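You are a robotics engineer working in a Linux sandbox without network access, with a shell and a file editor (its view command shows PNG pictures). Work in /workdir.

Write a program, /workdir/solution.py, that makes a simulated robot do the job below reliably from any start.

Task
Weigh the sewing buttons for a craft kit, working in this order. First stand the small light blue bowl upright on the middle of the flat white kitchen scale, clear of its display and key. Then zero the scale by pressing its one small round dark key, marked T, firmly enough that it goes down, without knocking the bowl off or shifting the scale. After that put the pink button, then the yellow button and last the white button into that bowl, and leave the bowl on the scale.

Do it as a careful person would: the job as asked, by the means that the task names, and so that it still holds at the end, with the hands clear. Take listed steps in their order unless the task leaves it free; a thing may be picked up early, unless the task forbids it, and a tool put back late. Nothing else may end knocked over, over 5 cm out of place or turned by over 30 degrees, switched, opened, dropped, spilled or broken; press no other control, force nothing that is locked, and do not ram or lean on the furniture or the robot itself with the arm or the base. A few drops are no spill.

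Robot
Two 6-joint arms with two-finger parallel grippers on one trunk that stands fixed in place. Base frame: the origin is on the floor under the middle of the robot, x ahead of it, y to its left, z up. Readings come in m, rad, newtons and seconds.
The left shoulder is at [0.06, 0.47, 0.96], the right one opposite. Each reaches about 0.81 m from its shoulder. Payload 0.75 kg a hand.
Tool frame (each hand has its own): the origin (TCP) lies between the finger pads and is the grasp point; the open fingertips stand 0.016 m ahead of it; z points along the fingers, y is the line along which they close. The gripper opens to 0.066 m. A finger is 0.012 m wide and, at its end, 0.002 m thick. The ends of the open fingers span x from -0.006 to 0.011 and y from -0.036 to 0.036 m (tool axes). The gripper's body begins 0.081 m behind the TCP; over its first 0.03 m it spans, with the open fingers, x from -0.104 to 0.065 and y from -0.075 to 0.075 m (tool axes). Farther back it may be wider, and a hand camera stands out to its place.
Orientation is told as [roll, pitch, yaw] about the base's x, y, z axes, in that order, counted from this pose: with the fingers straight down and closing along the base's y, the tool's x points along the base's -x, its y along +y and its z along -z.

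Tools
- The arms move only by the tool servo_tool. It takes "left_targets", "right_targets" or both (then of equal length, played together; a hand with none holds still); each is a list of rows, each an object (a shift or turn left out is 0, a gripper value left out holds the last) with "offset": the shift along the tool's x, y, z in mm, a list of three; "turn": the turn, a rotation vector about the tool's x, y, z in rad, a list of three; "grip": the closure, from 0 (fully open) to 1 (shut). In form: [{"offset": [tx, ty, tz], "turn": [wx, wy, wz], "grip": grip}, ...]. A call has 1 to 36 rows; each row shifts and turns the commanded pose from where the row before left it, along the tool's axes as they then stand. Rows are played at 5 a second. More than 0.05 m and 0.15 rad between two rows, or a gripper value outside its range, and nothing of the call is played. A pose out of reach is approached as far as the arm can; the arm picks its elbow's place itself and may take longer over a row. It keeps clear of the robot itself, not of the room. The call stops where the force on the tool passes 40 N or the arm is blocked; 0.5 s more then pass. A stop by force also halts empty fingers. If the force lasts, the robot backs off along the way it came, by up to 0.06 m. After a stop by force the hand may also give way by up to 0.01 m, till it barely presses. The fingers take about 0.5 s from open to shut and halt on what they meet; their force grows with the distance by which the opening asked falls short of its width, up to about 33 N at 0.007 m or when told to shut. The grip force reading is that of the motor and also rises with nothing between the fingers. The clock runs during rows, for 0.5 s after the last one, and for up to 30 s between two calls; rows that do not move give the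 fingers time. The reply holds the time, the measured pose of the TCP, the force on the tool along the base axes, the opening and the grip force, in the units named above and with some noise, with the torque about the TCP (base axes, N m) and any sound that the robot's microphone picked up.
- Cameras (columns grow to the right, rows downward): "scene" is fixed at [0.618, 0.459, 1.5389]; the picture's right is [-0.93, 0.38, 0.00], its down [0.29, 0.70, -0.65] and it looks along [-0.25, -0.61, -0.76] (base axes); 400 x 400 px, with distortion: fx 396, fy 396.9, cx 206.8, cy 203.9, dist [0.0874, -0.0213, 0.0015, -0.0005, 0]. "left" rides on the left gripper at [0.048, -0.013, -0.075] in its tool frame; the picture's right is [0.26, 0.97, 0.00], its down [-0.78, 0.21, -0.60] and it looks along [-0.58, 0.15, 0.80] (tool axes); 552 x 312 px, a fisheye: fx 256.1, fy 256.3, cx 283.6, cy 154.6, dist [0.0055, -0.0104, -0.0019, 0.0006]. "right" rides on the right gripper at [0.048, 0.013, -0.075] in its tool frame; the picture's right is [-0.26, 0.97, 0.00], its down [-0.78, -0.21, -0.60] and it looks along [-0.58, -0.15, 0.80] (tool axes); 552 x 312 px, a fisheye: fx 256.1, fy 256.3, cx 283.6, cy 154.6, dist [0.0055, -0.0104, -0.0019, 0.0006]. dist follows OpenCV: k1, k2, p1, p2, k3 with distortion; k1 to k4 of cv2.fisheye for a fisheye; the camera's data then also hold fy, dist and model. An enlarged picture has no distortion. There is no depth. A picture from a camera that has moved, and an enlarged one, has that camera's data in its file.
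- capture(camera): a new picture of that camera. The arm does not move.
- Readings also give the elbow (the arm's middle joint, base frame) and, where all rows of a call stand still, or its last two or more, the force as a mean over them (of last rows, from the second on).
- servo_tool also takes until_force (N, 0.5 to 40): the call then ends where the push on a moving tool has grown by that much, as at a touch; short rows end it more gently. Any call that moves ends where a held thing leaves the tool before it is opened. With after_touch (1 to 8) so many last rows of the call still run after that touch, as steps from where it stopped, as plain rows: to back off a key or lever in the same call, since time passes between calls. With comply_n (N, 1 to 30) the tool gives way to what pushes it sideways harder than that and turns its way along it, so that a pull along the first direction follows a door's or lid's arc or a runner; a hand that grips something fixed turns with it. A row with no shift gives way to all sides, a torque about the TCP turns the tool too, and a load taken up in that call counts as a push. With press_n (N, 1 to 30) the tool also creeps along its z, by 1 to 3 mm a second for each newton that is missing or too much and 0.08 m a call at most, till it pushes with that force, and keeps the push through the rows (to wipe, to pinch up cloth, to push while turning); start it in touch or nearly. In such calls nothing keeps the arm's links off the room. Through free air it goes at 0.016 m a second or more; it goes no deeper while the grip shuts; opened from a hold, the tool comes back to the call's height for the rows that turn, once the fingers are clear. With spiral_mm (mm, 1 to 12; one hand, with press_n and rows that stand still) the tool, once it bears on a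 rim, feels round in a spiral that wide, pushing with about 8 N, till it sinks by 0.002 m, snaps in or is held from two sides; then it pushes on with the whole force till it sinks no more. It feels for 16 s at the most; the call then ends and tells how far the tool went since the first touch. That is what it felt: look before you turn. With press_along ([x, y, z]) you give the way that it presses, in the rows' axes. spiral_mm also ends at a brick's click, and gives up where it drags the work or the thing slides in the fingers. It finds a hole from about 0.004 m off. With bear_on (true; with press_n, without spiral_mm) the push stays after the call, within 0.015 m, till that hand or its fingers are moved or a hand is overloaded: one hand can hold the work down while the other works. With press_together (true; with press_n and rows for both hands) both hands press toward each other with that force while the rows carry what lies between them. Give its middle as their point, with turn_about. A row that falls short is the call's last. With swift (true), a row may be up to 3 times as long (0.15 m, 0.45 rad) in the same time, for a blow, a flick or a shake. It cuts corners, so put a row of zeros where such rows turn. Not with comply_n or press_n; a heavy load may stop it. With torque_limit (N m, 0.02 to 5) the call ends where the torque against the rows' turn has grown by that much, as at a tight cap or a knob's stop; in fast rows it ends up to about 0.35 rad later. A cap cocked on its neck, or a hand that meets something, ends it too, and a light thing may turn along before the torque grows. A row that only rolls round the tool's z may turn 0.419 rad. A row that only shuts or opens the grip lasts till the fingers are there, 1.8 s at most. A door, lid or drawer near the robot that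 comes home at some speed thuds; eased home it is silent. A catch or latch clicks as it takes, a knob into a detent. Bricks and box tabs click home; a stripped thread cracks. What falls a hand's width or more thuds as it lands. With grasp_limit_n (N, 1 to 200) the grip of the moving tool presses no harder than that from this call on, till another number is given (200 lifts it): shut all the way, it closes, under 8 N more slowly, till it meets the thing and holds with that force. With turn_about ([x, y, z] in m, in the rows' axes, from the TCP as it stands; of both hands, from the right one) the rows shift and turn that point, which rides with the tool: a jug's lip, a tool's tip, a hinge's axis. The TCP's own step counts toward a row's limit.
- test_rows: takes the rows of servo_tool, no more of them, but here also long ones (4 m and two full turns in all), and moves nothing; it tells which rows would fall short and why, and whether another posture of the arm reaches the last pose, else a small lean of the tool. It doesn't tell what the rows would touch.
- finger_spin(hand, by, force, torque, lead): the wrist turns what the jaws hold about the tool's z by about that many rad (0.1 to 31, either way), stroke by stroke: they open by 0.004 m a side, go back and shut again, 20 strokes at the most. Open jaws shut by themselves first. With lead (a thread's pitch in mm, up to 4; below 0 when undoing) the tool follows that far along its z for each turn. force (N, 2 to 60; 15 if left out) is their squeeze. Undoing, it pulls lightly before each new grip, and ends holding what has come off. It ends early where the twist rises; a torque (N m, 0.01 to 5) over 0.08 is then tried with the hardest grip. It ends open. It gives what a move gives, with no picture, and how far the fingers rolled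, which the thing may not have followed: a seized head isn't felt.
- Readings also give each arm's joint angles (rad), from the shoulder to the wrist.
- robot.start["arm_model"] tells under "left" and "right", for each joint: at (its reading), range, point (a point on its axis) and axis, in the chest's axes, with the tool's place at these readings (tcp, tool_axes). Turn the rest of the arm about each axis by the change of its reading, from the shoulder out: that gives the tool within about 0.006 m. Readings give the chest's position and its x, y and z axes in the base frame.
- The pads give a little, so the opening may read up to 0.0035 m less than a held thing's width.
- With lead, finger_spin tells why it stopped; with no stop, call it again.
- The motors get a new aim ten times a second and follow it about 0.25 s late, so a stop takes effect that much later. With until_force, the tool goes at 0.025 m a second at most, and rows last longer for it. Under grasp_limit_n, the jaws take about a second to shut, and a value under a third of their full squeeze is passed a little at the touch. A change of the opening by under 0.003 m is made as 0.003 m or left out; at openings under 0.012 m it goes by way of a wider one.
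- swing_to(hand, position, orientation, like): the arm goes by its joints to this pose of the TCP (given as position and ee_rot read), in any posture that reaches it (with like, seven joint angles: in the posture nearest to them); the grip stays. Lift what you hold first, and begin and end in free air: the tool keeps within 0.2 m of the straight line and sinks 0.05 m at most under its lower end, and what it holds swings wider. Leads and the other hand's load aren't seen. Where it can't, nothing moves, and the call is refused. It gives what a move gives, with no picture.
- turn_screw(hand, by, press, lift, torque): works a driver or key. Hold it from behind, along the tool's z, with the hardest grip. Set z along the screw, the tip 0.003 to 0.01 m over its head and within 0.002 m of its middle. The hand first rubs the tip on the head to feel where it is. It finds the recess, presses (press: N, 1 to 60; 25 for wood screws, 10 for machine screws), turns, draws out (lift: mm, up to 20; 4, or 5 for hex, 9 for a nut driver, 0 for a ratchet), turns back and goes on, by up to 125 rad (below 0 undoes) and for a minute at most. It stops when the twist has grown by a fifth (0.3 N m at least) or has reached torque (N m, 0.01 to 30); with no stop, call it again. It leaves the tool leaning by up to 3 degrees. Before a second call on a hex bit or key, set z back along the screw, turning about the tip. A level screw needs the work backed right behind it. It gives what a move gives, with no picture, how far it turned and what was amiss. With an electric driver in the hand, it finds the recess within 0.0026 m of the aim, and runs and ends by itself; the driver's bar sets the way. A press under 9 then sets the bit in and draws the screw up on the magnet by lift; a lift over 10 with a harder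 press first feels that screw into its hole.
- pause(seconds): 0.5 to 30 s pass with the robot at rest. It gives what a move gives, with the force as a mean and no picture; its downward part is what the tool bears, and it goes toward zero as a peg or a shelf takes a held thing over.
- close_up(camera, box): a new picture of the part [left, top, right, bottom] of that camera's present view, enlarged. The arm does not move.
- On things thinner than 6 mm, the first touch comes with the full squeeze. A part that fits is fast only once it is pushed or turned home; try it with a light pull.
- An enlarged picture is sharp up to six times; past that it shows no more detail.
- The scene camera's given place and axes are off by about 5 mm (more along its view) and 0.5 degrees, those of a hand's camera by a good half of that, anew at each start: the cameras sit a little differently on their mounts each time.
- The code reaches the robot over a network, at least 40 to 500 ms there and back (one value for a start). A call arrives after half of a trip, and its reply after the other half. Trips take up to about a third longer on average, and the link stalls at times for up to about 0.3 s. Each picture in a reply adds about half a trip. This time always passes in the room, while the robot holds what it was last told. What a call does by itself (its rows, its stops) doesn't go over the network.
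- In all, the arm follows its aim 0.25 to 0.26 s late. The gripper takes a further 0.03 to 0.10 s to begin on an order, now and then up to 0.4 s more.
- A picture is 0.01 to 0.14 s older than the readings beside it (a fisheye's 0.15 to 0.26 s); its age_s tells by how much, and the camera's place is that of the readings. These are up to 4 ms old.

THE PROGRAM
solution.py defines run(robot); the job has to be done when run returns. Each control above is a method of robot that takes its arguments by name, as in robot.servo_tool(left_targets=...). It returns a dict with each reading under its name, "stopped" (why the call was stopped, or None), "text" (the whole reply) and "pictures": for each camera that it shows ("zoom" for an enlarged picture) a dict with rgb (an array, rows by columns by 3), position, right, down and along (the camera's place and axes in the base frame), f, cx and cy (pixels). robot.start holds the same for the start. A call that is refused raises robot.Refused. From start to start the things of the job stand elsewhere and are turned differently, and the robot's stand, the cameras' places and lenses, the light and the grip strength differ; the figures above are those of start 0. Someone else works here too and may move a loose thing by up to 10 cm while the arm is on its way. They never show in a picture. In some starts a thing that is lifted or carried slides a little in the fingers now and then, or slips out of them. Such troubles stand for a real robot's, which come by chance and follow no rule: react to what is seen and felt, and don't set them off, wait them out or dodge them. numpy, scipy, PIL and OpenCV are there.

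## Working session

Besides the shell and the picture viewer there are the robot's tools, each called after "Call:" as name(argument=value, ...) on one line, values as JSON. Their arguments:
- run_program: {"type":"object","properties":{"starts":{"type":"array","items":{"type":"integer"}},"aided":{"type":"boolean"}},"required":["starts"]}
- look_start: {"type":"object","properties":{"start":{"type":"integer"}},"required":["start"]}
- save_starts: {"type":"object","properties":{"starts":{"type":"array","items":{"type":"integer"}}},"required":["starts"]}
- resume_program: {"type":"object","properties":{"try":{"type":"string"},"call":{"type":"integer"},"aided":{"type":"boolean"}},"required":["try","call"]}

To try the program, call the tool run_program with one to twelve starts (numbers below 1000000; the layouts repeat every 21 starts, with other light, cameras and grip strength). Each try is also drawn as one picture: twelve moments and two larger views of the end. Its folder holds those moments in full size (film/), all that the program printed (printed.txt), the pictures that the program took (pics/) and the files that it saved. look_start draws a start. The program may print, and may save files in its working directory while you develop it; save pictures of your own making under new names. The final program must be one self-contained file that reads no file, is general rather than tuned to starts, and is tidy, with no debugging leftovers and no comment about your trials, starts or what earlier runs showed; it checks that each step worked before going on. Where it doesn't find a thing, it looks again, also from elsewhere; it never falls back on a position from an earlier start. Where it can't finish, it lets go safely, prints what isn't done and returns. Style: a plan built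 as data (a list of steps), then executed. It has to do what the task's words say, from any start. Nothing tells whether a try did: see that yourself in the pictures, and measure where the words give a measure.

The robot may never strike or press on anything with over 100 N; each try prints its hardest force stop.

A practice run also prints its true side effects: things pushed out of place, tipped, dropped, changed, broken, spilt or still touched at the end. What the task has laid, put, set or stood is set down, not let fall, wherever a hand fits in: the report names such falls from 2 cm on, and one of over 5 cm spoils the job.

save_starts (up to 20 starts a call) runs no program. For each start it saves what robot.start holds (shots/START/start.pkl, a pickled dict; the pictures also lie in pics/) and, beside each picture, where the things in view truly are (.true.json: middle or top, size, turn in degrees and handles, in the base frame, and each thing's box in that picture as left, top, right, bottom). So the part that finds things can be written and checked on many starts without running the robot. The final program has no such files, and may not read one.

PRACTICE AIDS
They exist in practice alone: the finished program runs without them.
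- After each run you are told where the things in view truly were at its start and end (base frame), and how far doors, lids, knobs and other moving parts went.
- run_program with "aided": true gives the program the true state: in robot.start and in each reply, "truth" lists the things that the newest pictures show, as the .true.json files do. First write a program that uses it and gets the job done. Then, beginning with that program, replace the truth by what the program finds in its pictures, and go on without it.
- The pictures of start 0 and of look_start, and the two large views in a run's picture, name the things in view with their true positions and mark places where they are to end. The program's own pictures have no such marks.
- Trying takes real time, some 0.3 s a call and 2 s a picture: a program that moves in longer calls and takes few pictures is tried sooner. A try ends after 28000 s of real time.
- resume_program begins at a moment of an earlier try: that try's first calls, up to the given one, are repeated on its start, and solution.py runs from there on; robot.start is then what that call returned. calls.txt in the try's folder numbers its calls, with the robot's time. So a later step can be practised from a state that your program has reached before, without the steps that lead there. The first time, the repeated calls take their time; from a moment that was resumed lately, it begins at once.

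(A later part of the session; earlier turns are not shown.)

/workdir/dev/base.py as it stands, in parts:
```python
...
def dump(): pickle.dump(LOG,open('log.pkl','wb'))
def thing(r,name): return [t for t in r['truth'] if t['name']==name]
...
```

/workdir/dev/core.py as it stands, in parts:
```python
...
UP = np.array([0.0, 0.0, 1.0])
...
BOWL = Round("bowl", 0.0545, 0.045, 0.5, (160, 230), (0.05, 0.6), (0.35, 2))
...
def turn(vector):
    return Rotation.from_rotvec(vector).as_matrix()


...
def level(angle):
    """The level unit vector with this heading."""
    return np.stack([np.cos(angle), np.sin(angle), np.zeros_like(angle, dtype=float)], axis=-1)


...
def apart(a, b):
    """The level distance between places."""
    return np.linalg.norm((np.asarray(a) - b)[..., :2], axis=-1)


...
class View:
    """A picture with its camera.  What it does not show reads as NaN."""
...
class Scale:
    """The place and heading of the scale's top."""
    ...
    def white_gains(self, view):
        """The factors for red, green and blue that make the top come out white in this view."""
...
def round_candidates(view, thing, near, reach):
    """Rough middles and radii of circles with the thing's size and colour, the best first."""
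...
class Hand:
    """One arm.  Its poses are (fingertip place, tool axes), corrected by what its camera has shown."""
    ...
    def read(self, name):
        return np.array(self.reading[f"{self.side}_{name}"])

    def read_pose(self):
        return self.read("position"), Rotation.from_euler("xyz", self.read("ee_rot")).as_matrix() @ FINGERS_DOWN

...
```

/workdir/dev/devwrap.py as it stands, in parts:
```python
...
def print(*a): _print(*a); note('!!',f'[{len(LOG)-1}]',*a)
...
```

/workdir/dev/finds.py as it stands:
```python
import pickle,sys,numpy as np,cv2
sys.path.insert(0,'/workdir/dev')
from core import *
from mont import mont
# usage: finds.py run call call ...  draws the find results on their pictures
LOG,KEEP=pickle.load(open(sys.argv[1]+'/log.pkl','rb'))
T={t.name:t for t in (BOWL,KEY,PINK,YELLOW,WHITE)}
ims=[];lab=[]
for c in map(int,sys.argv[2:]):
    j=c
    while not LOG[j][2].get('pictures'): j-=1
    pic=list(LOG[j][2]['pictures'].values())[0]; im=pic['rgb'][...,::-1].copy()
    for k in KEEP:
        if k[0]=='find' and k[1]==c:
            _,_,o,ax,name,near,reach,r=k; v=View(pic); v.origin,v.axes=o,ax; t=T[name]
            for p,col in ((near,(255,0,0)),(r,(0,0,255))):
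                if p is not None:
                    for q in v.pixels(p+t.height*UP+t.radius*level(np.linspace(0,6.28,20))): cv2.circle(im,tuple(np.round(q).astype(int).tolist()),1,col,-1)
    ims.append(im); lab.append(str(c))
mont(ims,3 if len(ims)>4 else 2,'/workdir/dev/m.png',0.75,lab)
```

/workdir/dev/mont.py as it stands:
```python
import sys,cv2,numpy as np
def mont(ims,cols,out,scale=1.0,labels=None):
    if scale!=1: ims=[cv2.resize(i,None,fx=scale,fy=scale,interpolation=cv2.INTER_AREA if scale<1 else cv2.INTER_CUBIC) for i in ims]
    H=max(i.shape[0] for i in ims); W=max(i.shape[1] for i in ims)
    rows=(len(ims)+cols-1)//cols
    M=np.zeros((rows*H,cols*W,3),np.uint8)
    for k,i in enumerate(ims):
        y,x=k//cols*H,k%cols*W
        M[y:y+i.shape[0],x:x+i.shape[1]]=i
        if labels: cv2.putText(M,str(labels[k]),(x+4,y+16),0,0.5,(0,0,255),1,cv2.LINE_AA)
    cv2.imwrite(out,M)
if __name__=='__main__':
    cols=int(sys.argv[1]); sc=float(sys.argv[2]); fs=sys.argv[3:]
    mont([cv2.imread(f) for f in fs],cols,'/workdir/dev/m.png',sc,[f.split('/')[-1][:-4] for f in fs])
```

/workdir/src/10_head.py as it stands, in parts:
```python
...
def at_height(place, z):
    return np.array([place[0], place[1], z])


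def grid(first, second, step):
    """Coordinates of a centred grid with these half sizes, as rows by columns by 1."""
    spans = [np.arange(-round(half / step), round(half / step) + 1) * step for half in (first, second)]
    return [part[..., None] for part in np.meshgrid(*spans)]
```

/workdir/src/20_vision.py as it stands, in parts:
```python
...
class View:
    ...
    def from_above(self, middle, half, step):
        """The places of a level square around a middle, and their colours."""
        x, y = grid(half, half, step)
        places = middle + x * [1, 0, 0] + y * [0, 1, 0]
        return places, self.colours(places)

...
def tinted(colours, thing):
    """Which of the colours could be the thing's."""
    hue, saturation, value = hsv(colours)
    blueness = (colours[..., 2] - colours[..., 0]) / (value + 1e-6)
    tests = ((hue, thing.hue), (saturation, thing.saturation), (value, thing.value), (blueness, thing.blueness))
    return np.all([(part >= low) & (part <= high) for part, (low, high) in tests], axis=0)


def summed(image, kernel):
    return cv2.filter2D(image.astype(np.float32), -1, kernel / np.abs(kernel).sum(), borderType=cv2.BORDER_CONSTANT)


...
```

```bash
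cd /workdir; head -52 runs/019_start33/notes.txt | cut -c1-170; echo; head -100 runs/019_start34/notes.txt | grep -v 'near \[520.   0. 7.*None' | cut -c1-170
```

```text
  [1] mv l [360.  520.  980.1] err [ 1.9 -0.8  4.6] [-1.3  0.1 -0.1] F -0.4 w 66.0
  [2] mv r [ 359.8 -520.   980.1] err [-1.5  2.1  3.2] [ 1.4  1.  -0.2] F -5.0 w 66.0
== [3] find the scale
== [5] match the left hand's camera
  [6] mv l [ 332.6   66.7 1035.6] err [-0.6  1.4  5.3] [1.6 0.1 0.2] F -11.2 w 66.0
  [8] mv l [406.2  29.1 867.9] err [-0.8  0.3  3.4] [0.3 0.1 0.1] F -1.2 w 34.1
  [10] mv l [360.  520.  980.1] err [-0.9 -1.6 -2.2] [-1.6 -0.  -0.4] F -5.7 w 34.1
calib left [-5.7 -4.9 -2. ] [-14.2  -4.9  -5. ] [-1.2 -1.5  3.6]
== [12] match the right hand's camera
  [13] mv r [ 333.1  -60.2 1035.6] err [ 2.7 -1.1  7.6] [-1.8 -0.5 -0. ] F -10.4 w 66.0
  [15] mv r [406.4 -22.1 867.9] err [ 0.3 -1.2  3.6] [-0.2  0.3  0.1] F -1.3 w 34.1
  [17] mv r [ 359.8 -520.   980.1] err [-2.1  1.8 -1.5] [ 1.4 -0.4  0.1] F -7.5 w 34.1
calib right [-1.  -0.5 -3.2] [-6.1  5.9  5.8] [-1.3  2.1  4.6]
== [19] stand the bowl on the scale
  [19] find bowl near [520.   0. 760.] 420.0 -> [ -40.7 -176.6    1.6]
  [20] mv r [ 441.3 -188.6  898.6] err [-1.  -2.7  0.6] [-1.   0.6  0.1] F -1.7 w 66.0
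  [21] find bowl near [ 479.3 -176.6  760. ] 130.0 -> [-0.6  3.8  2.7]
  [22] mv r [ 429.1 -208.   838.6] err [ 0.2 -0.2  0.2] [-0.2 -0.  -0.1] F 2.8 w 66.0
  [23] find bowl near [ 478.7 -172.8  760. ] 130.0 -> [-2.2  0.7  0.5]
  [24] grip 40.0 -> 40.0 gf 0.1 F 2.3
  [25] mv r [ 437.6 -200.   788.1] err [-1.6  1.1 -0.7] [ 0.1 -0.1  0.1] F 3.9 w 40.0
  [26] grip 0.0 -> 3.4 gf 33.2 F 3.8
  [27] mv r [ 428.7 -141.2  833.6] err [-0.6 -1.9 -0.9] [-0.4  0.5 -0.1] F -0.4 w 3.1
!! FAULT: letting go of the bowl at [ 428.2 -143.2  832.7]
  [28] grip 15.4 -> 15.2 gf 0.0 F 1.0
  [29] grip 0.0 -> 0.0 gf 24.0 F -0.8
!! [29] stand the bowl on the scale: the right hand is empty
  [30] grip 10.0 -> 9.9 gf 0.1 F 0.8
  [31] mv r [ 427.7 -143.4  868. ] err [0.9 2.  5.3] [ 0.5 -0.4 -0. ] F -8.1 w 9.9
  [32] mv r [ 359.8 -520.   980.1] err [ 0.4  1.7 -8.2] [1.6 0.4 0.1] F -4.8 w 9.9
== [33] stand the bowl on the scale
  [33] find bowl near [520.   0. 760.] 420.0 -> [ -61.1 -129.7    0.9]
  [34] mv r [ 422.2 -145.2  897.9] err [ 2.  -2.1  2.9] [-1.4 -0.1 -0.3] F -2.3 w 66.0
  [35] find bowl near [ 458.9 -129.7  760. ] 130.0 -> [0.4 2.9 2.1]
  [36] mv r [ 413.3 -166.3  838. ] err [-0.4  0.5  1.9] [-0.1 -0.3  0.3] F 2.6 w 66.0
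  [37] find bowl near [ 459.4 -126.7  760. ] 130.0 -> [-2.2  0.7 -0.1]
  [38] grip 40.0 -> 40.0 gf 0.1 F 2.2
  [39] mv r [ 421.  -157.4  787.6] err [-0.6  1.1  1.6] [ 0.1 -0.3  0.1] F 3.1 w 40.0
  [40] grip 0.0 -> 3.4 gf 32.8 F 4.6
  [41] mv r [412.6 -33.6 833.6] err [-1.9 -3.1 -2.1] [-0.9  0.4 -0. ] F -0.4 w 3.1
  [42] mv r [412.6 -33.6 819.6] err [ 0.7 -0.7  0.2] [ 0.  -0.2  0.1] F 4.2 w 3.1
  [50] lower True tip [415.  -33.4 806.8] F 4.2 4.0@827.2 4.2@825.8 4.2@823.8 4.0@821.7 3.3@818.3 4.3@818.0 5.1@816.7 6.8@816.4
  [51] grip 27.1 -> 27.3 gf 0.1 F 4.7
  [52] mv r [403.5 -47.5 868. ] err [3.2 0.3 5.2] [ 0.2 -0.2 -0.4] F -3.8 w 27.3
  [53] mv r [406.4 -22.1 890.4] err [-0.4  1.3 -2.1] [-0.1  0.3  0.2] F -3.6 w 66.0
  [54] find bowl near [442.6   3.7 778. ] 130.0 -> [ 2.9 -2.1  0.7]
  [55] mv r [ 359.8 -520.   980.1] err [-1.7  0.8 -3.2] [ 1.7 -0.6  0.2] F -7.5 w 66.0
== [56] zero the scale
  [57] find bowl near [442.6   3.7 778. ] 50.0 -> [ 1.1 -3.4  1.4]
  [58] mv r [314.  -18.1 851.6] err [ 1.5 -1.6  0.9] [-1.2 -0.3 -0.3] F 3.9 w 66.0
  [59] blue 19.0
  [59] find bowl near [445.5   1.6 778. ] 110.0 -> [-31.2 -24.3  -5.6]

  [1] mv l [360.  520.  980.1] err [-1.5 -1.2  3.2] [-1.4  0.6 -0.2] F -3.0 w 65.9
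  [2] mv r [ 360.  -520.   980.1] err [-1.3  1.   4.9] [-0.6  0.6  0.1] F 3.5 w 65.9
== [3] find the scale
== [4] match the left hand's camera
  [5] mv l [ 399.6   45.4 1013.2] err [2.1 0.7 8.5] [1.8 0.1 0.2] F -10.4 w 65.9
  [7] mv l [487.3   5.3 857. ] err [-0.4  0.2  3.4] [0.3 0.2 0.3] F 0.2 w 33.9
  [9] mv l [360.  520.  980.1] err [-1.3 -0.7 -3.5] [-1.4 -0.7 -0.2] F -9.4 w 33.9
calib left [-4.2  0.9  0.7] [ 8.6  3.5 -1.3] [-0.6  4.   0.5]
== [11] match the right hand's camera
  [12] mv r [ 410.8 -102.  1027.6] err [ 1.  -1.5 -5.4] [-1.9  0.3  0.1] F -11.0 w 65.9
  [14] mv r [492.6 -55.5 863.8] err [-3.1 -5.  -4.9] [-0.6  0.6 -0.2] F -0.1 w 33.9
  [16] mv r [ 360.  -520.   980.1] err [ 1.3  4.7 12.3] [ 1.4 -0.8  0.1] F -9.8 w 33.9
calib right [-1.1 -1.5 -4.2] [7.6 9.7 3.5] [-3.7 -1.1  1.6]
== [18] stand the bowl on the scale
  [18] find bowl near [520.   0. 760.] 420.0 -> [ 192.1 -173.3    0.4]
  [19] mv r [ 643.7 -191.2  876.5] err [-2.5 -1.6 -3.8] [-0.9  0.8  0.1] F -2.9 w 65.9
  [20] find bowl near [ 712.1 -173.3  760. ] 130.0 -> [0.6 3.3 0.8]
  [21] mv r [ 654.1 -196.9  835.4] err [-0.3 -4.1 -1.4] [ 0.2  0.2 -0.1] F 1.2 w 65.9
  [22] find bowl near [ 712.7 -170.   760. ] 130.0 -> [-2.6  1.3 -3.5]
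  [23] grip 40.0 -> 40.2 gf 0.0 F 1.0
  [24] mv r [ 668.6 -187.9  784.8] err [-0.7 -3.8 -1.8] [-0.1 -0.1 -0.1] F 3.6 w 40.2
  [25] mv r [ 668.6 -187.9  784.8] err [-0.1  0.3 -1. ] [0.  0.2 0. ] F 2.3 w 40.2
  [26] grip 0.0 -> 3.1 gf 32.0 F 2.1
  [27] mv r [ 613.5 -146.1  834.2] err [ 0.1  0.8 -3.3] [-0.4 -0.2  0.2] F -5.0 w 3.1
!! FAULT: letting go of the bowl at [ 613.6 -145.3  830.9]
  [28] grip 15.1 -> 15.2 gf 0.1 F -7.2
  [29] grip 0.0 -> 0.0 gf 23.3 F -5.3
!! [29] stand the bowl on the scale: the right hand is empty
  [30] grip 10.0 -> 10.1 gf 0.0 F -3.4
  [31] mv r [ 614.5 -144.1  868. ] err [0.2 2.3 2.2] [0.1 0.2 0.2] F -8.8 w 10.1
  [32] mv r [ 360.  -520.   980.1] err [ 3.2  4.2 10.7] [ 1.6 -1.   0.1] F 0.2 w 10.1
== [33] stand the bowl on the scale
  [33] find bowl near [520.   0. 760.] 420.0 -> [ 134.2 -122.7    0.5]
  [34] mv r [ 593.6 -144.3  882.4] err [-0.6 -2.4 -7. ] [-1.2  0.7 -0.3] F -3.1 w 65.9
  [35] find bowl near [ 654.2 -122.7  760. ] 130.0 -> [0.9 1.9 1.2]
  [36] mv r [ 602.7 -151.6  837.1] err [-0.  -1.6 -2.4] [-0.3  0.1 -0.3] F 0.5 w 65.9
  [37] find bowl near [ 655.1 -120.8  760. ] 130.0 -> [-3.3  0.3 -2.9]
  [38] grip 40.0 -> 40.2 gf 0.2 F 1.1
  [39] mv r [ 610.6 -144.9  784.7] err [-0.9 -1.9  1.4] [-0.2 -0.   0.1] F 3.0 w 40.2
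  [40] grip 0.0 -> 3.1 gf 31.9 F 4.4
  [41] mv r [502.6 -62.6 833.6] err [ 2.2 -0.4 -6.5] [-0.5  0.  -0. ] F -5.1 w 3.1
  [42] mv r [502.6 -62.6 819.6] err [-0.8 -0.  -0.4] [-0.  -0.1  0.1] F -4.1 w 3.1
  [49] lower True tip [501.9 -61.  816.3] F -4.1 -2.7@831.2 -2.1@829.5 -2.2@828.3 -2.2@828.5 -0.5@828.7 -0.2@828.7 0.6@828.2
  [50] grip 27.1 -> 27.3 gf 0.0 F -0.0
  [51] mv r [490.8 -71.  868. ] err [1.4 3.  4. ] [ 0.2 -0.5  0.3] F -3.1 w 27.3
  [52] mv r [491.5 -56.5 885.4] err [-1.7 -0.4 -1. ] [-0.1  0.3 -0.2] F -3.7 w 65.9
  [53] find bowl near [537.8 -30.2 778. ] 130.0 -> [0.8 1.7 1. ]
  [54] mv r [ 360.  -520.   980.1] err [-0.1  4.2 11. ] [ 1.7 -0.7 -0. ] F -9.8 w 65.9
== [55] zero the scale
  [56] find bowl near [537.8 -30.2 778. ] 50.0 -> [-0.1  0.4  0.3]
  [57] mv r [ 433.9 -117.1  851.6] err [-0.1 -4.2 -6.7] [-0.9  0.2 -0.4] F 4.0 w 65.9
  [58] blue 92.4
  [58] find bowl near [538.6 -28.5 778. ] 110.0 -> [-0.4 -1.4  2.5]
  [59] mv r [ 433.8 -120.9  868. ] err [-0.2 -0.4 -2. ] [-0.5  0.3  0.4] F -9.3 w 65.9
  [60] mv r [ 488.9 -146.8  810.2] err [ 0.4 -1.   0.8] [ 0.1  0.1 -0.1] F 5.3 w 65.9
  [61] find key near [ 502.1 -142.3  778. ] 130.0 -> [ 1.3 -0.1  0.3]
  [62] grip 0.0 -> 0.4 gf 0.1 F 3.2
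  [63] mv r [ 503.3 -142.3  796.3] err [-0.7 -2.  -1.9] [-0.2  0.2 -0. ] F 1.0 w 0.4
  [64] mv r [ 503.3 -142.3  796.3] err [-0.4 -1.  -0.3] [-0.1  0.2 -0. ] F 1.8 w 0.4
  [65] mv r [ 503.3 -142.3  789.3] err [1.1 1.1 1.9] [ 0.4 -0.4 -0.1] F 5.0 w 0.4
  [72] lower True tip [ 504.1 -141.4  782.2] F 5.0 5.1@801.3 4.8@799.6 4.9@797.8 5.3@796.5 6.5@795.5 9.3@794.8 12.3@794.8
  [73] mv r [ 504.1 -141.4  828.3] err [-0.5  1.1  1.2] [-0.1  0.1  0.3] F -8.3 w 0.4
  [74] mv r [ 503.2 -140.5  868. ] err [ 0.6  0.6 -0.9] [-0.1 -0.   0. ] F -8.7 w 0.4
  [75] mv r [ 433.9 -117.1  851.6] err [ 1.1  1.1 -0.4] [ 0.1 -0.4 -0.2] F 5.7 w 65.5
  [76] blue 92.0
  [76] find bowl near [538.6 -28.5 778. ] 110.0 -> [-0.4 -1.5  1.6]
  [76] print_width 29.4
  [77] mv r [ 434.8 -116.   868. ] err [-0.9 -0.   1.5] [-0.2  0.4  0.2] F -8.8 w 65.5
  [78] mv r [ 360.  -520.   980.1] err [-1.3  2.9  9.7] [ 1.3 -0.6  0.1] F -9.8 w 65.5
== [79] put the pink button into the bowl
  [80] find bowl near [537.8 -30.2 778. ] 50.0 -> [-0.1  0.5  0.4]
  [80] find pink button near [520.   0. 760.] 420.0 -> [-55.5 101.4   0.1]
  [81] mv l [428.4 118.1 868. ] err [-0.7  0.8  1.2] [ 0.9  0.6 -0. ] F -1.7 w 65.9
  [82] find pink button near [464.5 101.4 760. ] 130.0 -> [-3.3 -3.7  1.4]
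  [83] mv l [448.6 103.7 793.6] err [ 1.1 -0.3  2.5] [ 0.1 -0.1 -0.2] F 5.4 w 37.8
  [84] find pink button near [461.2  97.7 760. ] 130.0 -> [-0.9 -0.6  1.8]
  [85] blue 99.3
  [85] find bowl near [538.6 -28.5 778. ] 110.0 -> [-0.6 -1.3  0.3]
  [86] mv l [460.3  97.2 775.8] err [-0.2 -0.7 -0.9] [ 0.2 -0.1 -0. ] F 2.4 w 37.8
  [87] mv l [460.3  97.2 769.8] err [-0.5  0.1 -0. ] [-0.1  0.2 -0. ] F 4.0 w 37.8
  [92] lower True tip [459.2  98.7 761.4] F 4.0 4.5@785.2 5.0@782.9 5.3@781.6 6.6@778.8 9.8@778.7
  [93] find pink button near [459.2  98.7 761.4] 20.0 -> [ 1.  -2.1  0.1]
  [94] grip 0.0 -> 23.4 gf 16.1 F 8.3
  [95] mv l [477.3  42.8 845. ] err [-0.1  1.4  0.5] [0.3 0.1 0.3] F -4.5 w 23.8
!! FAULT: letting go of the button at [477.2  44.1 845.5]
  [96] grip 35.4 -> 35.5 gf 0.0 F -4.2
  [97] grip 0.0 -> 0.0 gf 0.0 F -5.4
!! [97] put the pink button into the bowl: the left hand is empty
  [98] grip 10.0 -> 10.1 gf 0.1 F -5.1
  [99] mv l [476.6  44.  868. ] err [-0.8  0.8 -1.9] [ 0.1  0.1 -0.1] F -9.2 w 10.1
  [100] mv l [360.  520.  980.1] err [ 1.  -2.5 -1.7] [-1.5 -0.7 -0.2] F -6.0 w 10.1
== [101] put the pink button into the bowl
  [102] find bowl near [537.8 -30.2 778. ] 50.0 -> [-0.1  0.4  0.4]
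  [103] mv r [491.2 -55.8 884.5] err [  1.6  -3.2 -10.2] [-1.4  0.3 -0.3] F -3.3 w 65.5
  [104] find bowl near [538.6 -28.5 778. ] 130.0 -> [ 1.7  1.7 -0.1]
  [104] find pink button near [540.3 -26.8 790. ] 35.0 -> None
  [104] find pink button near [520.   0. 760.] 420.0 -> [-76.7  83.5   0. ]
  [105] mv r [ 360.  -520.   980.1] err [-1.8  4.   8.8] [ 1.5 -0.5  0.1] F -9.7 w 65.5
  [106] mv l [408.1 102.  868. ] err [0.8 2.5 3.9] [1.  0.3 0.4] F -1.7 w 65.9
  [107] find pink button near [443.3  83.5 760. ] 130.0 -> [-2.8 -4.2  0.8]
```

```bash
cd /workdir; python3 dev/finds.py runs/019_start33 59 89 101 && cp dev/m.png dev/m_a.png; ls runs/019_start33/pics | grep png | head -30 | tr '\n' ' '
```

```text
000_left.png 000_right.png 000_scene.png 004_scene.png 005_zoom.png 006_scene.png 009_left.png 011_left.png 014_scene.png 015_scene.png 018_right.png 020_right.png 023_scene.png 024_scene.png 026_right.png 029_right.png 043_scene.png 046_right.png 048_right.png 070_right.png 073_scene.png 074_zoom.png 077_right.png 081_scene.png 082_zoom.png 084_left.png 087_left.png 089_scene.png 091_right.png 095_right.png 
```

View /workdir/dev/m_a.png

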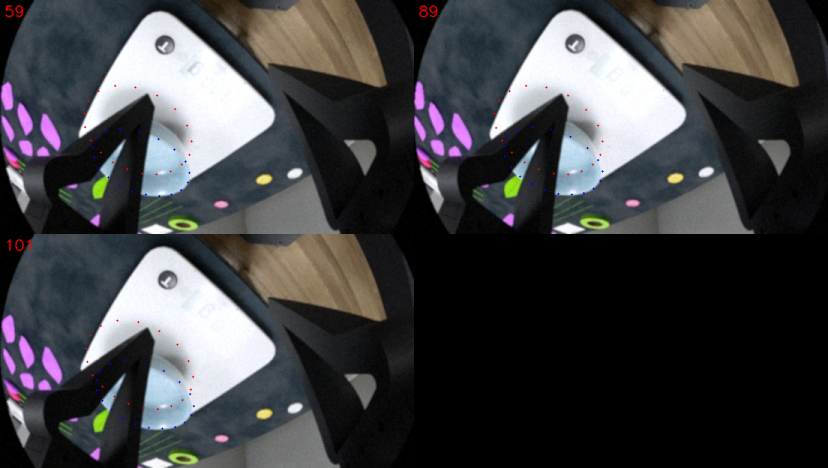

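```bash
cd /workdir; python3 dev/finds.py runs/019_start34 85 110 128 257 && cp dev/m.png dev/m_b.png; cat dev/moved.py; for r in 012 013 014 015 016; do python3 dev/moved.py $r; done 2>&1 | cut -c1-160 | head -50
```

```text
"""Jumps of things in the truth that the hands did not make, and slips."""
import pickle,sys,glob,numpy as np
for d in sorted(sum((glob.glob(f'/workdir/runs/{a}*') for a in sys.argv[1:]),[])):
    LOG,KEEP=pickle.load(open(d+'/log.pkl','rb')); N=[l for l in open(d+'/notes.txt') if l.startswith('!!') or l.startswith('==')]
    seen={}; ev=[]
    pos={}
    for i,(n,k,r) in enumerate(LOG):
        pos.update({s:r[s+'_position'] for s in ('left','right') if s+'_position' in r})
        for t in r.get('truth',[]) or []:
            if t['name'] not in ('button','small bowl','kitchen scale'): continue
            c=np.array(t['centre']); L=seen.setdefault(t['name'],[])
            tips=min(np.linalg.norm(c-np.array(pos[s])) for s in('left','right'))
            if not any(np.linalg.norm(c-x)<0.012 for x in L):
                if L and tips>0.075 and i>12: ev.append(f"{i}:{t['name']}{np.round(c*1000).astype(int)}")
            L.append(c)
    print(d.split('/')[-1],ev)
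012_start10 ['21:small bowl[ 696 -297  783]']
012_start11 []
012_start7 []
012_start8 ['67:button[442 132 762]']
013_start13 ['23:small bowl[ 605 -183  783]']
013_start14 []
013_start15 ['21:small bowl[ 608 -206  783]']
013_start16 ['106:button[455 203 762]']
013_start17 ['101:button[480 105 762]', '103:button[500  96 762]']
013_start18 []
014_start16 []
014_start18 []
014_start19 []
014_start20 []
014_start6 ['21:small bowl[ 700 -138  783]']
015_start18 []
015_start19 []
016_start21 []
016_start22 []
016_start23 []
016_start24 ['22:small bowl[ 718 -224  783]']
016_start25 []
016_start26 []
016_start27 ['75:button[451 209 762]']
016_start28 []
```

View /workdir/dev/m_b.png

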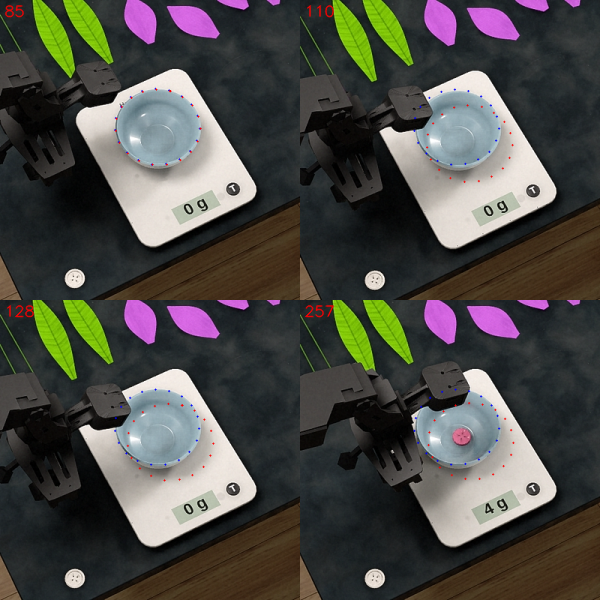

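```bash
cd /workdir; cat > dev/replay.py <<'E'
"""Rebuild the views of logged finds, with finger masks."""
import pickle,sys,glob,re,numpy as np,cv2
sys.path.insert(0,'/workdir/dev')
from core import *
class Fake:
    def __init__(s,start): s.start=start
def load(d):
    LOG,KEEP=pickle.load(open(d+'/log.pkl','rb'))
    hands={s:Hand(Fake(LOG[0][2]),s) for s in('left','right')}
    for l in open(d+'/notes.txt'):
        if l.startswith('calib'):
            v=np.array(re.findall(r'-?\d+\.\d*',l),float); h=hands[l.split()[1]]
            h.twist,h.shift,h.mount=turn(np.radians(v[:3])),v[3:6]/1000,v[6:9]/1000
    sc=[k for k in KEEP if k[0]=='scale']
    scale=Scale(*sc[-1][1][:2],sc[-1][2])
    gains={}
    for i,(n,k,r) in enumerate(LOG):
        if n=='capture':
            cam=k['camera']
            if cam not in gains and cam=='scene': gains[cam]=scale.white_gains(View(r['pictures'][cam]))
    for k in KEEP:
        if k[0] in('inbowl','check'):
            j=k[1]
            while not LOG[j][2].get('pictures'): j-=1
            cam=list(LOG[j][2]['pictures'])[0]
            if cam in hands: hands[cam].gains=k[4]
    def view(c,origin=None):
        j=c
        while True:
            while not LOG[j][2].get('pictures'): j-=1
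            cam,pic=list(LOG[j][2]['pictures'].items())[0]
            if origin is None or (cam in hands)==(origin[2]<1.3): break
            j-=1
        if cam not in hands: return cam,View(pic,gains['scene'])
        h=hands[cam]; i=j
        while LOG[i][0]!='servo_tool' or cam+'_targets' not in LOG[i][1]: i-=1
        h.reading=LOG[i][2]
        return cam,h.view((pic,h.read_pose(),float(h.read('width'))))
    return LOG,KEEP,scale,view
E
cat > dev/t_c.py <<'E'
from replay import *
import core
from mont import mont
np.set_printoptions(suppress=True,precision=1,linewidth=200)
for d,c in (('runs/019_start34',110),('runs/019_start34',85),('runs/019_start33',59)):
    LOG,KEEP,scale,view=load(d); k=[k for k in KEEP if k[0]=='check' and k[1]==c][0]; b=k[5]
    cam,v=view(c)
    normals=level(np.linspace(0,2*np.pi,72,endpoint=False))
    for reach in (0.11,0.015):
      for middle,radius in round_candidates(v,BOWL,b+BOWL.height*UP,reach):
        m0=middle.copy(); grain=max(np.linalg.norm(middle-v.origin)/v.focal[0],0.03*BOWL.radius)
        for span in (3*grain,2*grain):
            edges=v.edges(middle+radius*normals,normals,span)
            fit=least_squares(lambda p:np.append(apart(edges[:,:2],p[:2])-p[2],0),[*middle[:2],radius],loss='cauchy',f_scale=grain/2)
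            middle,radius=np.array([*fit.x[:2],middle[2]]),fit.x[2]
        print(d,c,reach,(m0-b)*1000,(middle-b)*1000,round(radius*1000,1),'agree',np.sum(np.abs(fit.fun)<grain),len(edges),'grain',round(grain*1000,1))
E
cd dev; python3 - <<'E'
import os; os.chdir('/workdir'); import sys; sys.path.insert(0,'dev'); exec(open('dev/t_c.py').read())
E
```

```text
runs/019_start34 110 0.11 [-18. -20.  45.] [-17.8 -22.9  45. ] 52.2 agree 49 72 grain 1.6
runs/019_start34 110 0.015 [-10.  -8.  45.] [-10.4  -8.7  45. ] 48.5 agree 39 72 grain 1.6
runs/019_start34 85 0.11 [-2. -2. 45.] [-0.5 -1.2 45. ] 55.0 agree 53 72 grain 1.6
runs/019_start34 85 0.015 [-2. -2. 45.] [-0.5 -1.2 45. ] 55.0 agree 53 72 grain 1.6
runs/019_start33 59 0.11 [-38. -24.  45.] [-37.6 -25.3  45. ] 48.6 agree 28 41 grain 1.6
runs/019_start33 59 0.11 [ 8.  6. 45.] [ 0.1 11.4 45. ] 44.3 agree 24 31 grain 1.6
runs/019_start33 59 0.015 [-4.  6. 45.] [-0.4 -0.  45. ] 55.3 agree 27 28 grain 1.6
```

```bash
cd /workdir; nproc; free -g | head -2; cat > dev/t_hp.py <<'E'
import os,sys; os.environ['OMP_NUM_THREADS']='1'; os.environ['OPENBLAS_NUM_THREADS']='1'
sys.path.insert(0,'/workdir/dev')
from replay import *
from multiprocessing import Pool
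cv2.setNumThreads(1)
def score_map(view, thing, near, reach, hp, floor=0.03):
    step = min(thing.radius / 12, 0.002)
    places, colours = view.from_above(near, reach + 1.3 * thing.radius, step)
    colours = cv2.GaussianBlur(colours, (3, 3), 0)
    dx, dy = (cv2.Sobel(colours, -1, *order, scale=1 / 8) for order in ((1, 0), (0, 1)))
    shown = np.isfinite(dx + dy).all(2)
    dx, dy = np.nan_to_num(dx), np.nan_to_num(dy)
    if hp:
        dx, dy = (d - cv2.GaussianBlur(d, (0, 0), hp / step) for d in (dx, dy))
    power = (dx * dx + dy * dy).sum(2)
    weight = shown / np.maximum(power, floor ** 2)
    cos2, sin2 = weight * (dx * dx - dy * dy).sum(2), weight * 2 * (dx * dy).sum(2)
    matching = shown & tinted(colours, thing)
    x, y = (part[..., 0] for part in grid(1.3 * thing.radius, 1.3 * thing.radius, step))
    radius, angle = np.hypot(x, y), np.arctan2(y, x)
    face = radius < 0.85 * thing.radius
    share = summed(matching, face) / np.maximum(summed(shown, face), 0.15)
    sizes = thing.radius * np.linspace(0.9, 1.1, 5)
    scores = []
    for size in sizes:
        ring = np.exp(-((radius - size) / step) ** 2)
        aligned = summed(cos2, ring * np.cos(2 * angle)) + summed(sin2, ring * np.sin(2 * angle))
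        scores.append(aligned * 2 / np.pi / np.maximum(summed(shown, ring), 0.5))
    return places, np.max(scores, 0) * np.minimum(share / 0.7, 1) * (share > 0.4) * (apart(places, near) < reach)
VAR=[(0,0.03),(0.004,0.03),(0.004,0.02),(0.006,0.03),(0.003,0.02),(0,0.08)]
def one(d):
    LOG,KEEP,scale,view=load(d); out=[]
    checks={k[1]:k for k in KEEP if k[0]=='check'}
    for k in KEEP:
        if k[0]!='find' or k[4]!='bowl' or k[7] is None: continue
        _,c,o,ax,name,near,reach,r=k
        if abs(r[2]-near[2])>0.008: continue
        cam,v=view(c,o)
        if cam in('left','right'): v.origin,v.axes=o,ax
        if c in checks and apart(r,near)>0.012:
            if '019' not in d: continue
            r=near
        row=[]
        for hp,fl in VAR:
            places,s=score_map(v,BOWL,at_height(r,near[2])+BOWL.height*UP,0.06,hp,fl); dist=apart(places,r)
            row+= [s[dist<0.008].max(), s[dist>0.015].max()]
        out.append([int(d[5:8]),int(d.split('start')[1]),c,{'scene':0,'zoom':1}.get(cam,2),c in checks]+row)
    return out
if __name__=='__main__':
    with Pool(os.cpu_count()) as p: res=sum(p.map(one,sorted(glob.glob('runs/01[3-9]*'))),[])
    pickle.dump((VAR,np.array(res,float)),open('dev/hp.pkl','wb'))
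E
time python3 dev/t_hp.py; cat > dev/t_hp2.py <<'E'
import pickle,numpy as np
np.set_printoptions(suppress=True,precision=2,linewidth=200)
VAR,a=pickle.load(open('dev/hp.pkl','rb')); print(len(a))
for i,v in enumerate(VAR):
    t,f=a[:,5+2*i],a[:,6+2*i]; print(v)
    for name,m in (('scene',a[:,3]==0),('zoom',(a[:,3]==1)&(a[:,4]==0)),('zoom chk',(a[:,3]==1)&(a[:,4]==1)),('hand',(a[:,3]==2)&(a[:,4]==0)),('hand chk',(a[:,3]==2)&(a[:,4]==1))):
        print('  ',name.ljust(9),m.sum(),'true',np.percentile(t[m],[0,2,10,50]),'false',np.percentile(f[m],[50,90,98,100]),'ratio',np.percentile((f/t)[m],[50,90,98,100]))
E
python3 dev/t_hp2.py
```

```text
2
               total        used        free      shared  buff/cache   available
Mem:               3           0           2           0           1           3
894
(0, 0.03)
   scene     42 true [0.67 0.69 0.88 0.98] false [0.7  0.81 0.83 0.83] ratio [0.74 0.84 0.85 0.86]
   zoom      330 true [0.49 0.8  0.88 0.93] false [0.74 0.84 0.88 0.89] ratio [0.82 0.9  0.93 0.94]
   zoom chk  79 true [0.72 0.74 0.76 0.9 ] false [0.66 0.8  0.83 0.85] ratio [0.74 0.99 1.09 1.11]
   hand      357 true [0.38 0.8  0.84 0.87] false [0.64 0.74 0.77 0.86] ratio [0.74 0.86 0.89 1.34]
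   hand chk  86 true [0.46 0.49 0.59 0.69] false [0.59 0.7  0.73 0.74] ratio [0.77 1.04 1.32 1.34]
(0.004, 0.03)
   scene     42 true [0.54 0.59 0.7  0.9 ] false [0.52 0.58 0.6  0.63] ratio [0.59 0.65 0.76 0.77]
   zoom      330 true [0.4  0.45 0.6  0.72] false [0.43 0.49 0.52 0.59] ratio [0.62 0.72 0.8  0.84]
   zoom chk  79 true [0.51 0.52 0.57 0.73] false [0.45 0.5  0.54 0.54] ratio [0.61 0.73 0.87 0.87]
   hand      357 true [0.35 0.61 0.68 0.74] false [0.43 0.59 0.69 0.76] ratio [0.58 0.68 0.84 1.42]
   hand chk  86 true [0.41 0.44 0.5  0.61] false [0.41 0.48 0.51 0.6 ] ratio [0.73 0.86 0.98 1.01]
(0.004, 0.02)
   scene     42 true [0.58 0.66 0.76 0.92] false [0.59 0.66 0.69 0.73] ratio [0.65 0.71 0.81 0.82]
   zoom      330 true [0.42 0.53 0.71 0.81] false [0.53 0.58 0.61 0.66] ratio [0.66 0.73 0.81 0.95]
   zoom chk  79 true [0.57 0.59 0.64 0.8 ] false [0.51 0.59 0.61 0.67] ratio [0.64 0.79 0.97 0.98]
   hand      357 true [0.39 0.7  0.77 0.81] false [0.5  0.65 0.76 0.83] ratio [0.61 0.73 0.87 1.29]
   hand chk  86 true [0.43 0.47 0.51 0.63] false [0.45 0.53 0.57 0.63] ratio [0.75 0.89 0.98 1.03]
(0.006, 0.03)
   scene     42 true [0.58 0.68 0.78 0.94] false [0.68 0.72 0.75 0.78] ratio [0.72 0.77 0.83 0.88]
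   zoom      330 true [0.41 0.53 0.71 0.81] false [0.51 0.58 0.63 0.71] ratio [0.65 0.75 0.81 0.93]
   zoom chk  79 true [0.57 0.6  0.64 0.8 ] false [0.5  0.57 0.61 0.63] ratio [0.63 0.76 0.9  0.9 ]
   hand      357 true [0.36 0.7  0.77 0.81] false [0.51 0.71 0.82 0.88] ratio [0.64 0.79 0.91 1.39]
   hand chk  86 true [0.46 0.47 0.54 0.64] false [0.47 0.54 0.58 0.64] ratio [0.7  0.9  0.99 1.05]
(0.003, 0.02)
   scene     42 true [0.53 0.57 0.71 0.89] false [0.51 0.54 0.58 0.59] ratio [0.58 0.63 0.72 0.76]
   zoom      330 true [0.41 0.46 0.63 0.75] false [0.43 0.5  0.51 0.57] ratio [0.61 0.68 0.78 0.87]
   zoom chk  79 true [0.52 0.54 0.59 0.75] false [0.45 0.52 0.55 0.58] ratio [0.6  0.79 0.91 0.94]
   hand      357 true [0.38 0.64 0.71 0.76] false [0.44 0.55 0.67 0.76] ratio [0.56 0.65 0.81 1.33]
   hand chk  86 true [0.41 0.43 0.48 0.6 ] false [0.41 0.48 0.53 0.6 ] ratio [0.74 0.87 1.   1.06]
(0, 0.08)
   scene     42 true [0.54 0.64 0.84 0.97] false [0.44 0.53 0.53 0.53] ratio [0.48 0.58 0.67 0.79]
   zoom      330 true [0.36 0.43 0.57 0.73] false [0.4  0.5  0.54 0.55] ratio [0.57 0.72 0.76 0.77]
   zoom chk  79 true [0.45 0.51 0.58 0.72] false [0.35 0.45 0.54 0.56] ratio [0.51 0.71 0.81 0.89]
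   hand      357 true [0.34 0.57 0.62 0.68] false [0.34 0.45 0.5  0.59] ratio [0.46 0.66 0.75 1.37]
   hand chk  86 true [0.39 0.43 0.55 0.63] false [0.41 0.52 0.57 0.61] ratio [0.68 0.87 1.22 1.43]
real	2m10.332s
user	3m19.896s
sys	0m2.637s
```

```bash
cd /workdir; python3 - <<'E'
import pickle,numpy as np
np.set_printoptions(suppress=True,precision=2,linewidth=200)
VAR,a=pickle.load(open('dev/hp.pkl','rb'))
r=a[:,8]/a[:,7]
print(a[np.argsort(-r)][:12]); print(a[np.argsort(a[:,7])][:8])
E
sed -i 's/^VAR=.*/VAR=[(0.004,0.04),(0.004,0.055),(0.006,0.055),(0.003,0.04)]/' dev/t_hp.py; python3 dev/t_hp.py; python3 dev/t_hp2.py
```

```text
[[ 14.    19.   225.     2.     0.     0.38   0.5    0.35   0.49   0.39   0.51   0.36   0.5    0.38   0.5    0.34   0.47]
 [ 14.    19.   177.     2.     0.     0.44   0.55   0.39   0.53   0.46   0.55   0.4    0.56   0.42   0.53   0.38   0.5 ]
 [ 15.    18.   127.     2.     1.     0.65   0.51   0.6    0.6    0.61   0.63   0.61   0.64   0.6    0.6    0.61   0.45]
 [ 19.    34.   213.     2.     1.     0.54   0.71   0.47   0.48   0.5    0.51   0.53   0.53   0.46   0.49   0.48   0.6 ]
 [ 19.    34.   359.     2.     1.     0.47   0.63   0.41   0.4    0.43   0.41   0.46   0.45   0.41   0.4    0.39   0.55]
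 [ 16.    21.   116.     2.     1.     0.65   0.54   0.52   0.5    0.53   0.51   0.57   0.51   0.5    0.5    0.57   0.43]
 [ 17.    31.   102.     2.     0.     0.76   0.73   0.56   0.52   0.7    0.61   0.7    0.61   0.57   0.53   0.54   0.59]
 [ 15.    18.    94.     2.     1.     0.65   0.66   0.53   0.5    0.56   0.54   0.57   0.51   0.54   0.53   0.61   0.47]
 [ 17.    30.    35.     2.     0.     0.66   0.54   0.59   0.55   0.62   0.59   0.66   0.62   0.6    0.54   0.57   0.47]
 [ 14.     6.    22.     2.     0.     0.87   0.67   0.82   0.75   0.83   0.78   0.84   0.79   0.83   0.76   0.86   0.51]
 [ 19.    34.   297.     2.     1.     0.46   0.6    0.44   0.39   0.46   0.41   0.47   0.44   0.43   0.39   0.39   0.48]
 [ 19.    34.   164.     1.     1.     0.74   0.81   0.56   0.49   0.62   0.61   0.62   0.56   0.58   0.53   0.61   0.41]]
[[ 14.    19.   225.     2.     0.     0.38   0.5    0.35   0.49   0.39   0.51   0.36   0.5    0.38   0.5    0.34   0.47]
 [ 14.    19.   177.     2.     0.     0.44   0.55   0.39   0.53   0.46   0.55   0.4    0.56   0.42   0.53   0.38   0.5 ]
 [ 15.    18.   159.     1.     0.     0.51   0.4    0.4    0.34   0.42   0.4    0.41   0.38   0.41   0.36   0.45   0.26]
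 [ 19.    34.   359.     2.     1.     0.47   0.63   0.41   0.4    0.43   0.41   0.46   0.45   0.41   0.4    0.39   0.55]
 [ 15.    18.   126.     1.     0.     0.49   0.41   0.42   0.34   0.44   0.4    0.42   0.37   0.43   0.37   0.44   0.24]
 [ 16.    24.   150.     2.     1.     0.56   0.43   0.42   0.37   0.47   0.4    0.47   0.42   0.44   0.38   0.47   0.34]
 [ 15.    18.   106.     1.     0.     0.77   0.41   0.43   0.35   0.51   0.4    0.51   0.42   0.43   0.34   0.36   0.21]
 [ 15.    18.    69.     1.     0.     0.84   0.43   0.44   0.36   0.53   0.4    0.54   0.43   0.45   0.35   0.39   0.2 ]]
894
(0.004, 0.04)
   scene     42 true [0.49 0.54 0.63 0.89] false [0.47 0.52 0.54 0.56] ratio [0.55 0.62 0.75 0.76]
   zoom      330 true [0.37 0.4  0.52 0.63] false [0.38 0.45 0.49 0.5 ] ratio [0.62 0.73 0.84 0.88]
   zoom chk  79 true [0.44 0.45 0.51 0.65] false [0.4  0.46 0.49 0.5 ] ratio [0.61 0.73 0.8  0.82]
   hand      357 true [0.3  0.53 0.59 0.67] false [0.38 0.53 0.65 0.72] ratio [0.56 0.65 0.81 1.58]
   hand chk  86 true [0.39 0.41 0.47 0.57] false [0.38 0.45 0.49 0.57] ratio [0.71 0.85 0.97 0.98]
(0.004, 0.055)
   scene     42 true [0.4  0.45 0.58 0.84] false [0.4  0.46 0.48 0.49] ratio [0.49 0.57 0.72 0.72]
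   zoom      330 true [0.32 0.35 0.39 0.49] false [0.34 0.41 0.43 0.43] ratio [0.67 0.8  0.89 0.92]
   zoom chk  79 true [0.33 0.35 0.38 0.54] false [0.36 0.41 0.43 0.45] ratio [0.63 0.84 0.91 0.94]
   hand      357 true [0.25 0.43 0.5  0.57] false [0.32 0.47 0.58 0.66] ratio [0.54 0.65 0.81 1.77]
   hand chk  86 true [0.36 0.37 0.44 0.54] false [0.35 0.4  0.45 0.52] ratio [0.69 0.85 0.91 0.94]
(0.006, 0.055)
   scene     42 true [0.48 0.58 0.65 0.91] false [0.5  0.57 0.59 0.61] ratio [0.57 0.64 0.78 0.82]
   zoom      330 true [0.36 0.4  0.51 0.64] false [0.4  0.46 0.49 0.55] ratio [0.63 0.76 0.86 0.9 ]
   zoom chk  79 true [0.43 0.46 0.5  0.67] false [0.41 0.46 0.5  0.5 ] ratio [0.62 0.73 0.77 0.85]
   hand      357 true [0.3  0.55 0.59 0.66] false [0.38 0.57 0.69 0.76] ratio [0.56 0.68 0.86 1.59]
   hand chk  86 true [0.4  0.42 0.51 0.59] false [0.4  0.45 0.47 0.56] ratio [0.67 0.83 0.95 0.97]
(0.003, 0.04)
   scene     42 true [0.39 0.42 0.58 0.82] false [0.39 0.44 0.45 0.46] ratio [0.48 0.56 0.67 0.73]
   zoom      330 true [0.33 0.37 0.42 0.51] false [0.33 0.4  0.41 0.41] ratio [0.65 0.75 0.81 0.88]
   zoom chk  79 true [0.33 0.38 0.42 0.56] false [0.36 0.4  0.43 0.45] ratio [0.61 0.77 0.87 0.9 ]
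   hand      357 true [0.26 0.44 0.51 0.58] false [0.32 0.45 0.56 0.65] ratio [0.54 0.64 0.8  1.71]
   hand chk  86 true [0.35 0.37 0.43 0.53] false [0.35 0.41 0.46 0.53] ratio [0.7  0.87 0.95 0.97]
```

```bash
cd /workdir; cat > dev/t_fit.py <<'E'
import os,sys; os.environ['OMP_NUM_THREADS']='1'; os.environ['OPENBLAS_NUM_THREADS']='1'
sys.path.insert(0,'/workdir/dev')
from replay import *
from multiprocessing import Pool
cv2.setNumThreads(1)
def cands(view, thing, near, reach, hp=0.004, floor=0.03):
    step = min(thing.radius / 12, 0.002)
    places, colours = view.from_above(near, reach + 1.3 * thing.radius, step)
    colours = cv2.GaussianBlur(colours, (3, 3), 0)
    dx, dy = (cv2.Sobel(colours, -1, *order, scale=1 / 8) for order in ((1, 0), (0, 1)))
    shown = np.isfinite(dx + dy).all(2)
    dx, dy = np.nan_to_num(dx), np.nan_to_num(dy)
    if hp: dx, dy = (d - cv2.GaussianBlur(d, (0, 0), hp / step) for d in (dx, dy))
    power = (dx * dx + dy * dy).sum(2)
    weight = shown / np.maximum(power, floor ** 2)
    cos2, sin2 = weight * (dx * dx - dy * dy).sum(2), weight * 2 * (dx * dy).sum(2)
    matching = shown & tinted(colours, thing)
    x, y = (part[..., 0] for part in grid(1.3 * thing.radius, 1.3 * thing.radius, step))
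    radius, angle = np.hypot(x, y), np.arctan2(y, x)
    face = radius < 0.85 * thing.radius
    share = summed(matching, face) / np.maximum(summed(shown, face), 0.15)
    sizes = thing.radius * np.linspace(0.9, 1.1, 5)
    scores = []
    for size in sizes:
        ring = np.exp(-((radius - size) / step) ** 2)
        aligned = summed(cos2, ring * np.cos(2 * angle)) + summed(sin2, ring * np.sin(2 * angle))
        scores.append(aligned * 2 / np.pi / np.maximum(summed(shown, ring), 0.5))
    score=np.max(scores, 0) * np.minimum(share / 0.7, 1) * (share > 0.4) * (apart(places, near) < reach)
    for _ in range(6):
        peak = np.unravel_index(score.argmax(), score.shape)
        if score[peak] < 0.3: return
        yield places[peak], sizes[np.argmax([each[peak] for each in scores])], score[peak]
        score[apart(places, places[peak]) < 0.25*thing.radius] = 0
normals=level(np.linspace(0,2*np.pi,72,endpoint=False))
def strengths(view,points,normals,span):
    steps = np.linspace(-span, span, 41)
    profiles = view.colours(points[:, None] + steps[:, None] * normals[:, None])
    shown = np.isfinite(profiles).all((1, 2))
    slope = np.linalg.norm(gaussian_filter1d(profiles[shown], 1.2, axis=1, order=1, mode="nearest"), axis=2)
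    return slope
def one(d):
    LOG,KEEP,scale,view=load(d); out=[]
    checks={k[1]:k for k in KEEP if k[0]=='check'}
    for k in KEEP:
        if k[0]!='find' or k[4]!='bowl' or k[7] is None: continue
        _,c,o,ax,name,near,reach,r=k
        if abs(r[2]-near[2])>0.008: continue
        cam,v=view(c,o)
        if cam in('left','right'): v.origin,v.axes=o,ax
        if c in checks and apart(r,near)>0.012:
            if '019' not in d: continue
            r=near
        for n,(middle,radius,s) in enumerate(cands(v,BOWL,at_height(r,near[2])+BOWL.height*UP,0.06)):
            grain=max(np.linalg.norm(middle-v.origin)/v.focal[0],0.03*BOWL.radius)
            for span in (3*grain,2*grain):
                edges=v.edges(middle+radius*normals,normals,span)
                fit=least_squares(lambda p:np.append(apart(edges[:,:2],p[:2])-p[2],0),[*middle[:2],radius],loss='cauchy',f_scale=grain/2)
                middle,radius=np.array([*fit.x[:2],middle[2]]),fit.x[2]
            res=np.abs(fit.fun[:-1])/grain
            e3=v.edges(middle+radius*normals,normals,3*grain); r3=np.abs(apart(e3,middle)-radius)/grain
            sl=strengths(v,middle+radius*normals,normals,3*grain)
            sharp=(sl[:,13:28].max(1)>2*np.median(sl,1)) if len(sl) else np.zeros(0)
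            out.append([int(d[5:8]),int(d.split('start')[1]),c,{'scene':0,'zoom':1}.get(cam,2),c in checks,n,s,apart(middle,r)*1000,radius*1000,len(edges),(res<1).sum(),(res<0.5).sum(),(res<0.3).sum(),(r3<0.5).sum(),sharp.sum()])
    return out
if __name__=='__main__':
    with Pool(os.cpu_count()) as p: res=sum(p.map(one,sorted(glob.glob('runs/01[3-9]*'))),[])
    pickle.dump(np.array(res,float),open('dev/fit.pkl','wb'))
E
time python3 dev/t_fit.py; cat > dev/t_fit2.py <<'E'
import pickle,numpy as np
np.set_printoptions(suppress=True,precision=2,linewidth=200)
a=pickle.load(open('dev/fit.pkl','rb')); print(len(a))
a=a[np.abs(a[:,8]/54.5-1)<0.16]
for name,m in (('scene',a[:,3]==0),('zoom',(a[:,3]==1)),('hand',(a[:,3]==2)&(a[:,4]==0)),('hand chk',(a[:,3]==2)&(a[:,4]==1))):
    t=m&(a[:,7]<4); f=m&(a[:,7]>8); print(name,t.sum(),f.sum(),'first true',(t&(a[:,5]==0)).sum(),'first false',(f&(a[:,5]==0)).sum())
    for col,l in ((10,'<1'),(11,'<.5'),(12,'<.3'),(13,'wide<.5'),(14,'sharp')):
        x=a[:,col]/np.maximum(a[:,9],36); print('   ',l.ljust(8),'true',np.percentile(x[t],[0,2,10,50]),'false',np.percentile(x[f],[50,90,98,100]))
    print('    radius true',np.percentile(a[t,8],[0,2,50,98,100]),'false',np.percentile(a[f,8],[0,10,50,90,100]))
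E
python3 dev/t_fit2.py
```

```text
4802
scene 120 36 first true 42 first false 0
    <1       true [0.64 0.65 0.75 0.97] false [0.58 0.65 0.69 0.71]
    <.5      true [0.38 0.46 0.6  0.86] false [0.36 0.43 0.44 0.46]
    <.3      true [0.22 0.27 0.4  0.65] false [0.22 0.3  0.31 0.32]
    wide<.5  true [0.22 0.26 0.33 0.7 ] false [0.25 0.33 0.34 0.35]
    sharp    true [0.47 0.56 0.72 0.96] false [0.6  0.68 0.77 0.78]
    radius true [50.21 52.   55.77 58.66 58.98] false [46.12 47.22 48.95 58.34 63.04]
zoom 404 1635 first true 403 first false 2
    <1       true [0.49 0.71 0.75 0.84] false [0.57 0.68 0.75 0.86]
    <.5      true [0.35 0.54 0.67 0.78] false [0.35 0.47 0.58 0.71]
    <.3      true [0.18 0.38 0.53 0.72] false [0.22 0.33 0.46 0.54]
    wide<.5  true [0.17 0.53 0.64 0.75] false [0.19 0.36 0.47 0.75]
    sharp    true [0.47 0.83 0.89 0.93] false [0.64 0.74 0.79 0.96]
    radius true [48.6  53.54 55.19 56.51 57.32] false [45.87 48.21 58.61 62.26 63.22]
hand 370 1263 first true 344 first false 3
    <1       true [0.58 0.66 0.71 0.82] false [0.58 0.67 0.72 0.83]
    <.5      true [0.31 0.42 0.57 0.68] false [0.36 0.46 0.53 0.62]
    <.3      true [0.18 0.24 0.4  0.55] false [0.23 0.32 0.39 0.52]
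    wide<.5  true [0.18 0.27 0.48 0.64] false [0.18 0.28 0.35 0.57]
    sharp    true [0.42 0.66 0.81 0.92] false [0.61 0.72 0.79 0.92]
    radius true [52.05 52.72 55.14 56.16 57.17] false [45.78 47.61 54.49 61.22 63.17]
hand chk 81 296 first true 62 first false 7
    <1       true [0.51 0.56 0.64 0.86] false [0.58 0.68 0.74 0.83]
    <.5      true [0.33 0.34 0.47 0.75] false [0.36 0.46 0.56 0.8 ]
    <.3      true [0.24 0.25 0.33 0.61] false [0.24 0.32 0.45 0.78]
    wide<.5  true [0.16 0.27 0.42 0.69] false [0.21 0.33 0.44 0.72]
    sharp    true [0.58 0.58 0.67 0.83] false [0.59 0.72 0.83 0.92]
    radius true [52.98 53.63 55.7  57.69 58.07] false [45.8  48.29 54.16 61.68 63.08]
real	0m50.507s
user	1m17.509s
sys	0m1.974s
```

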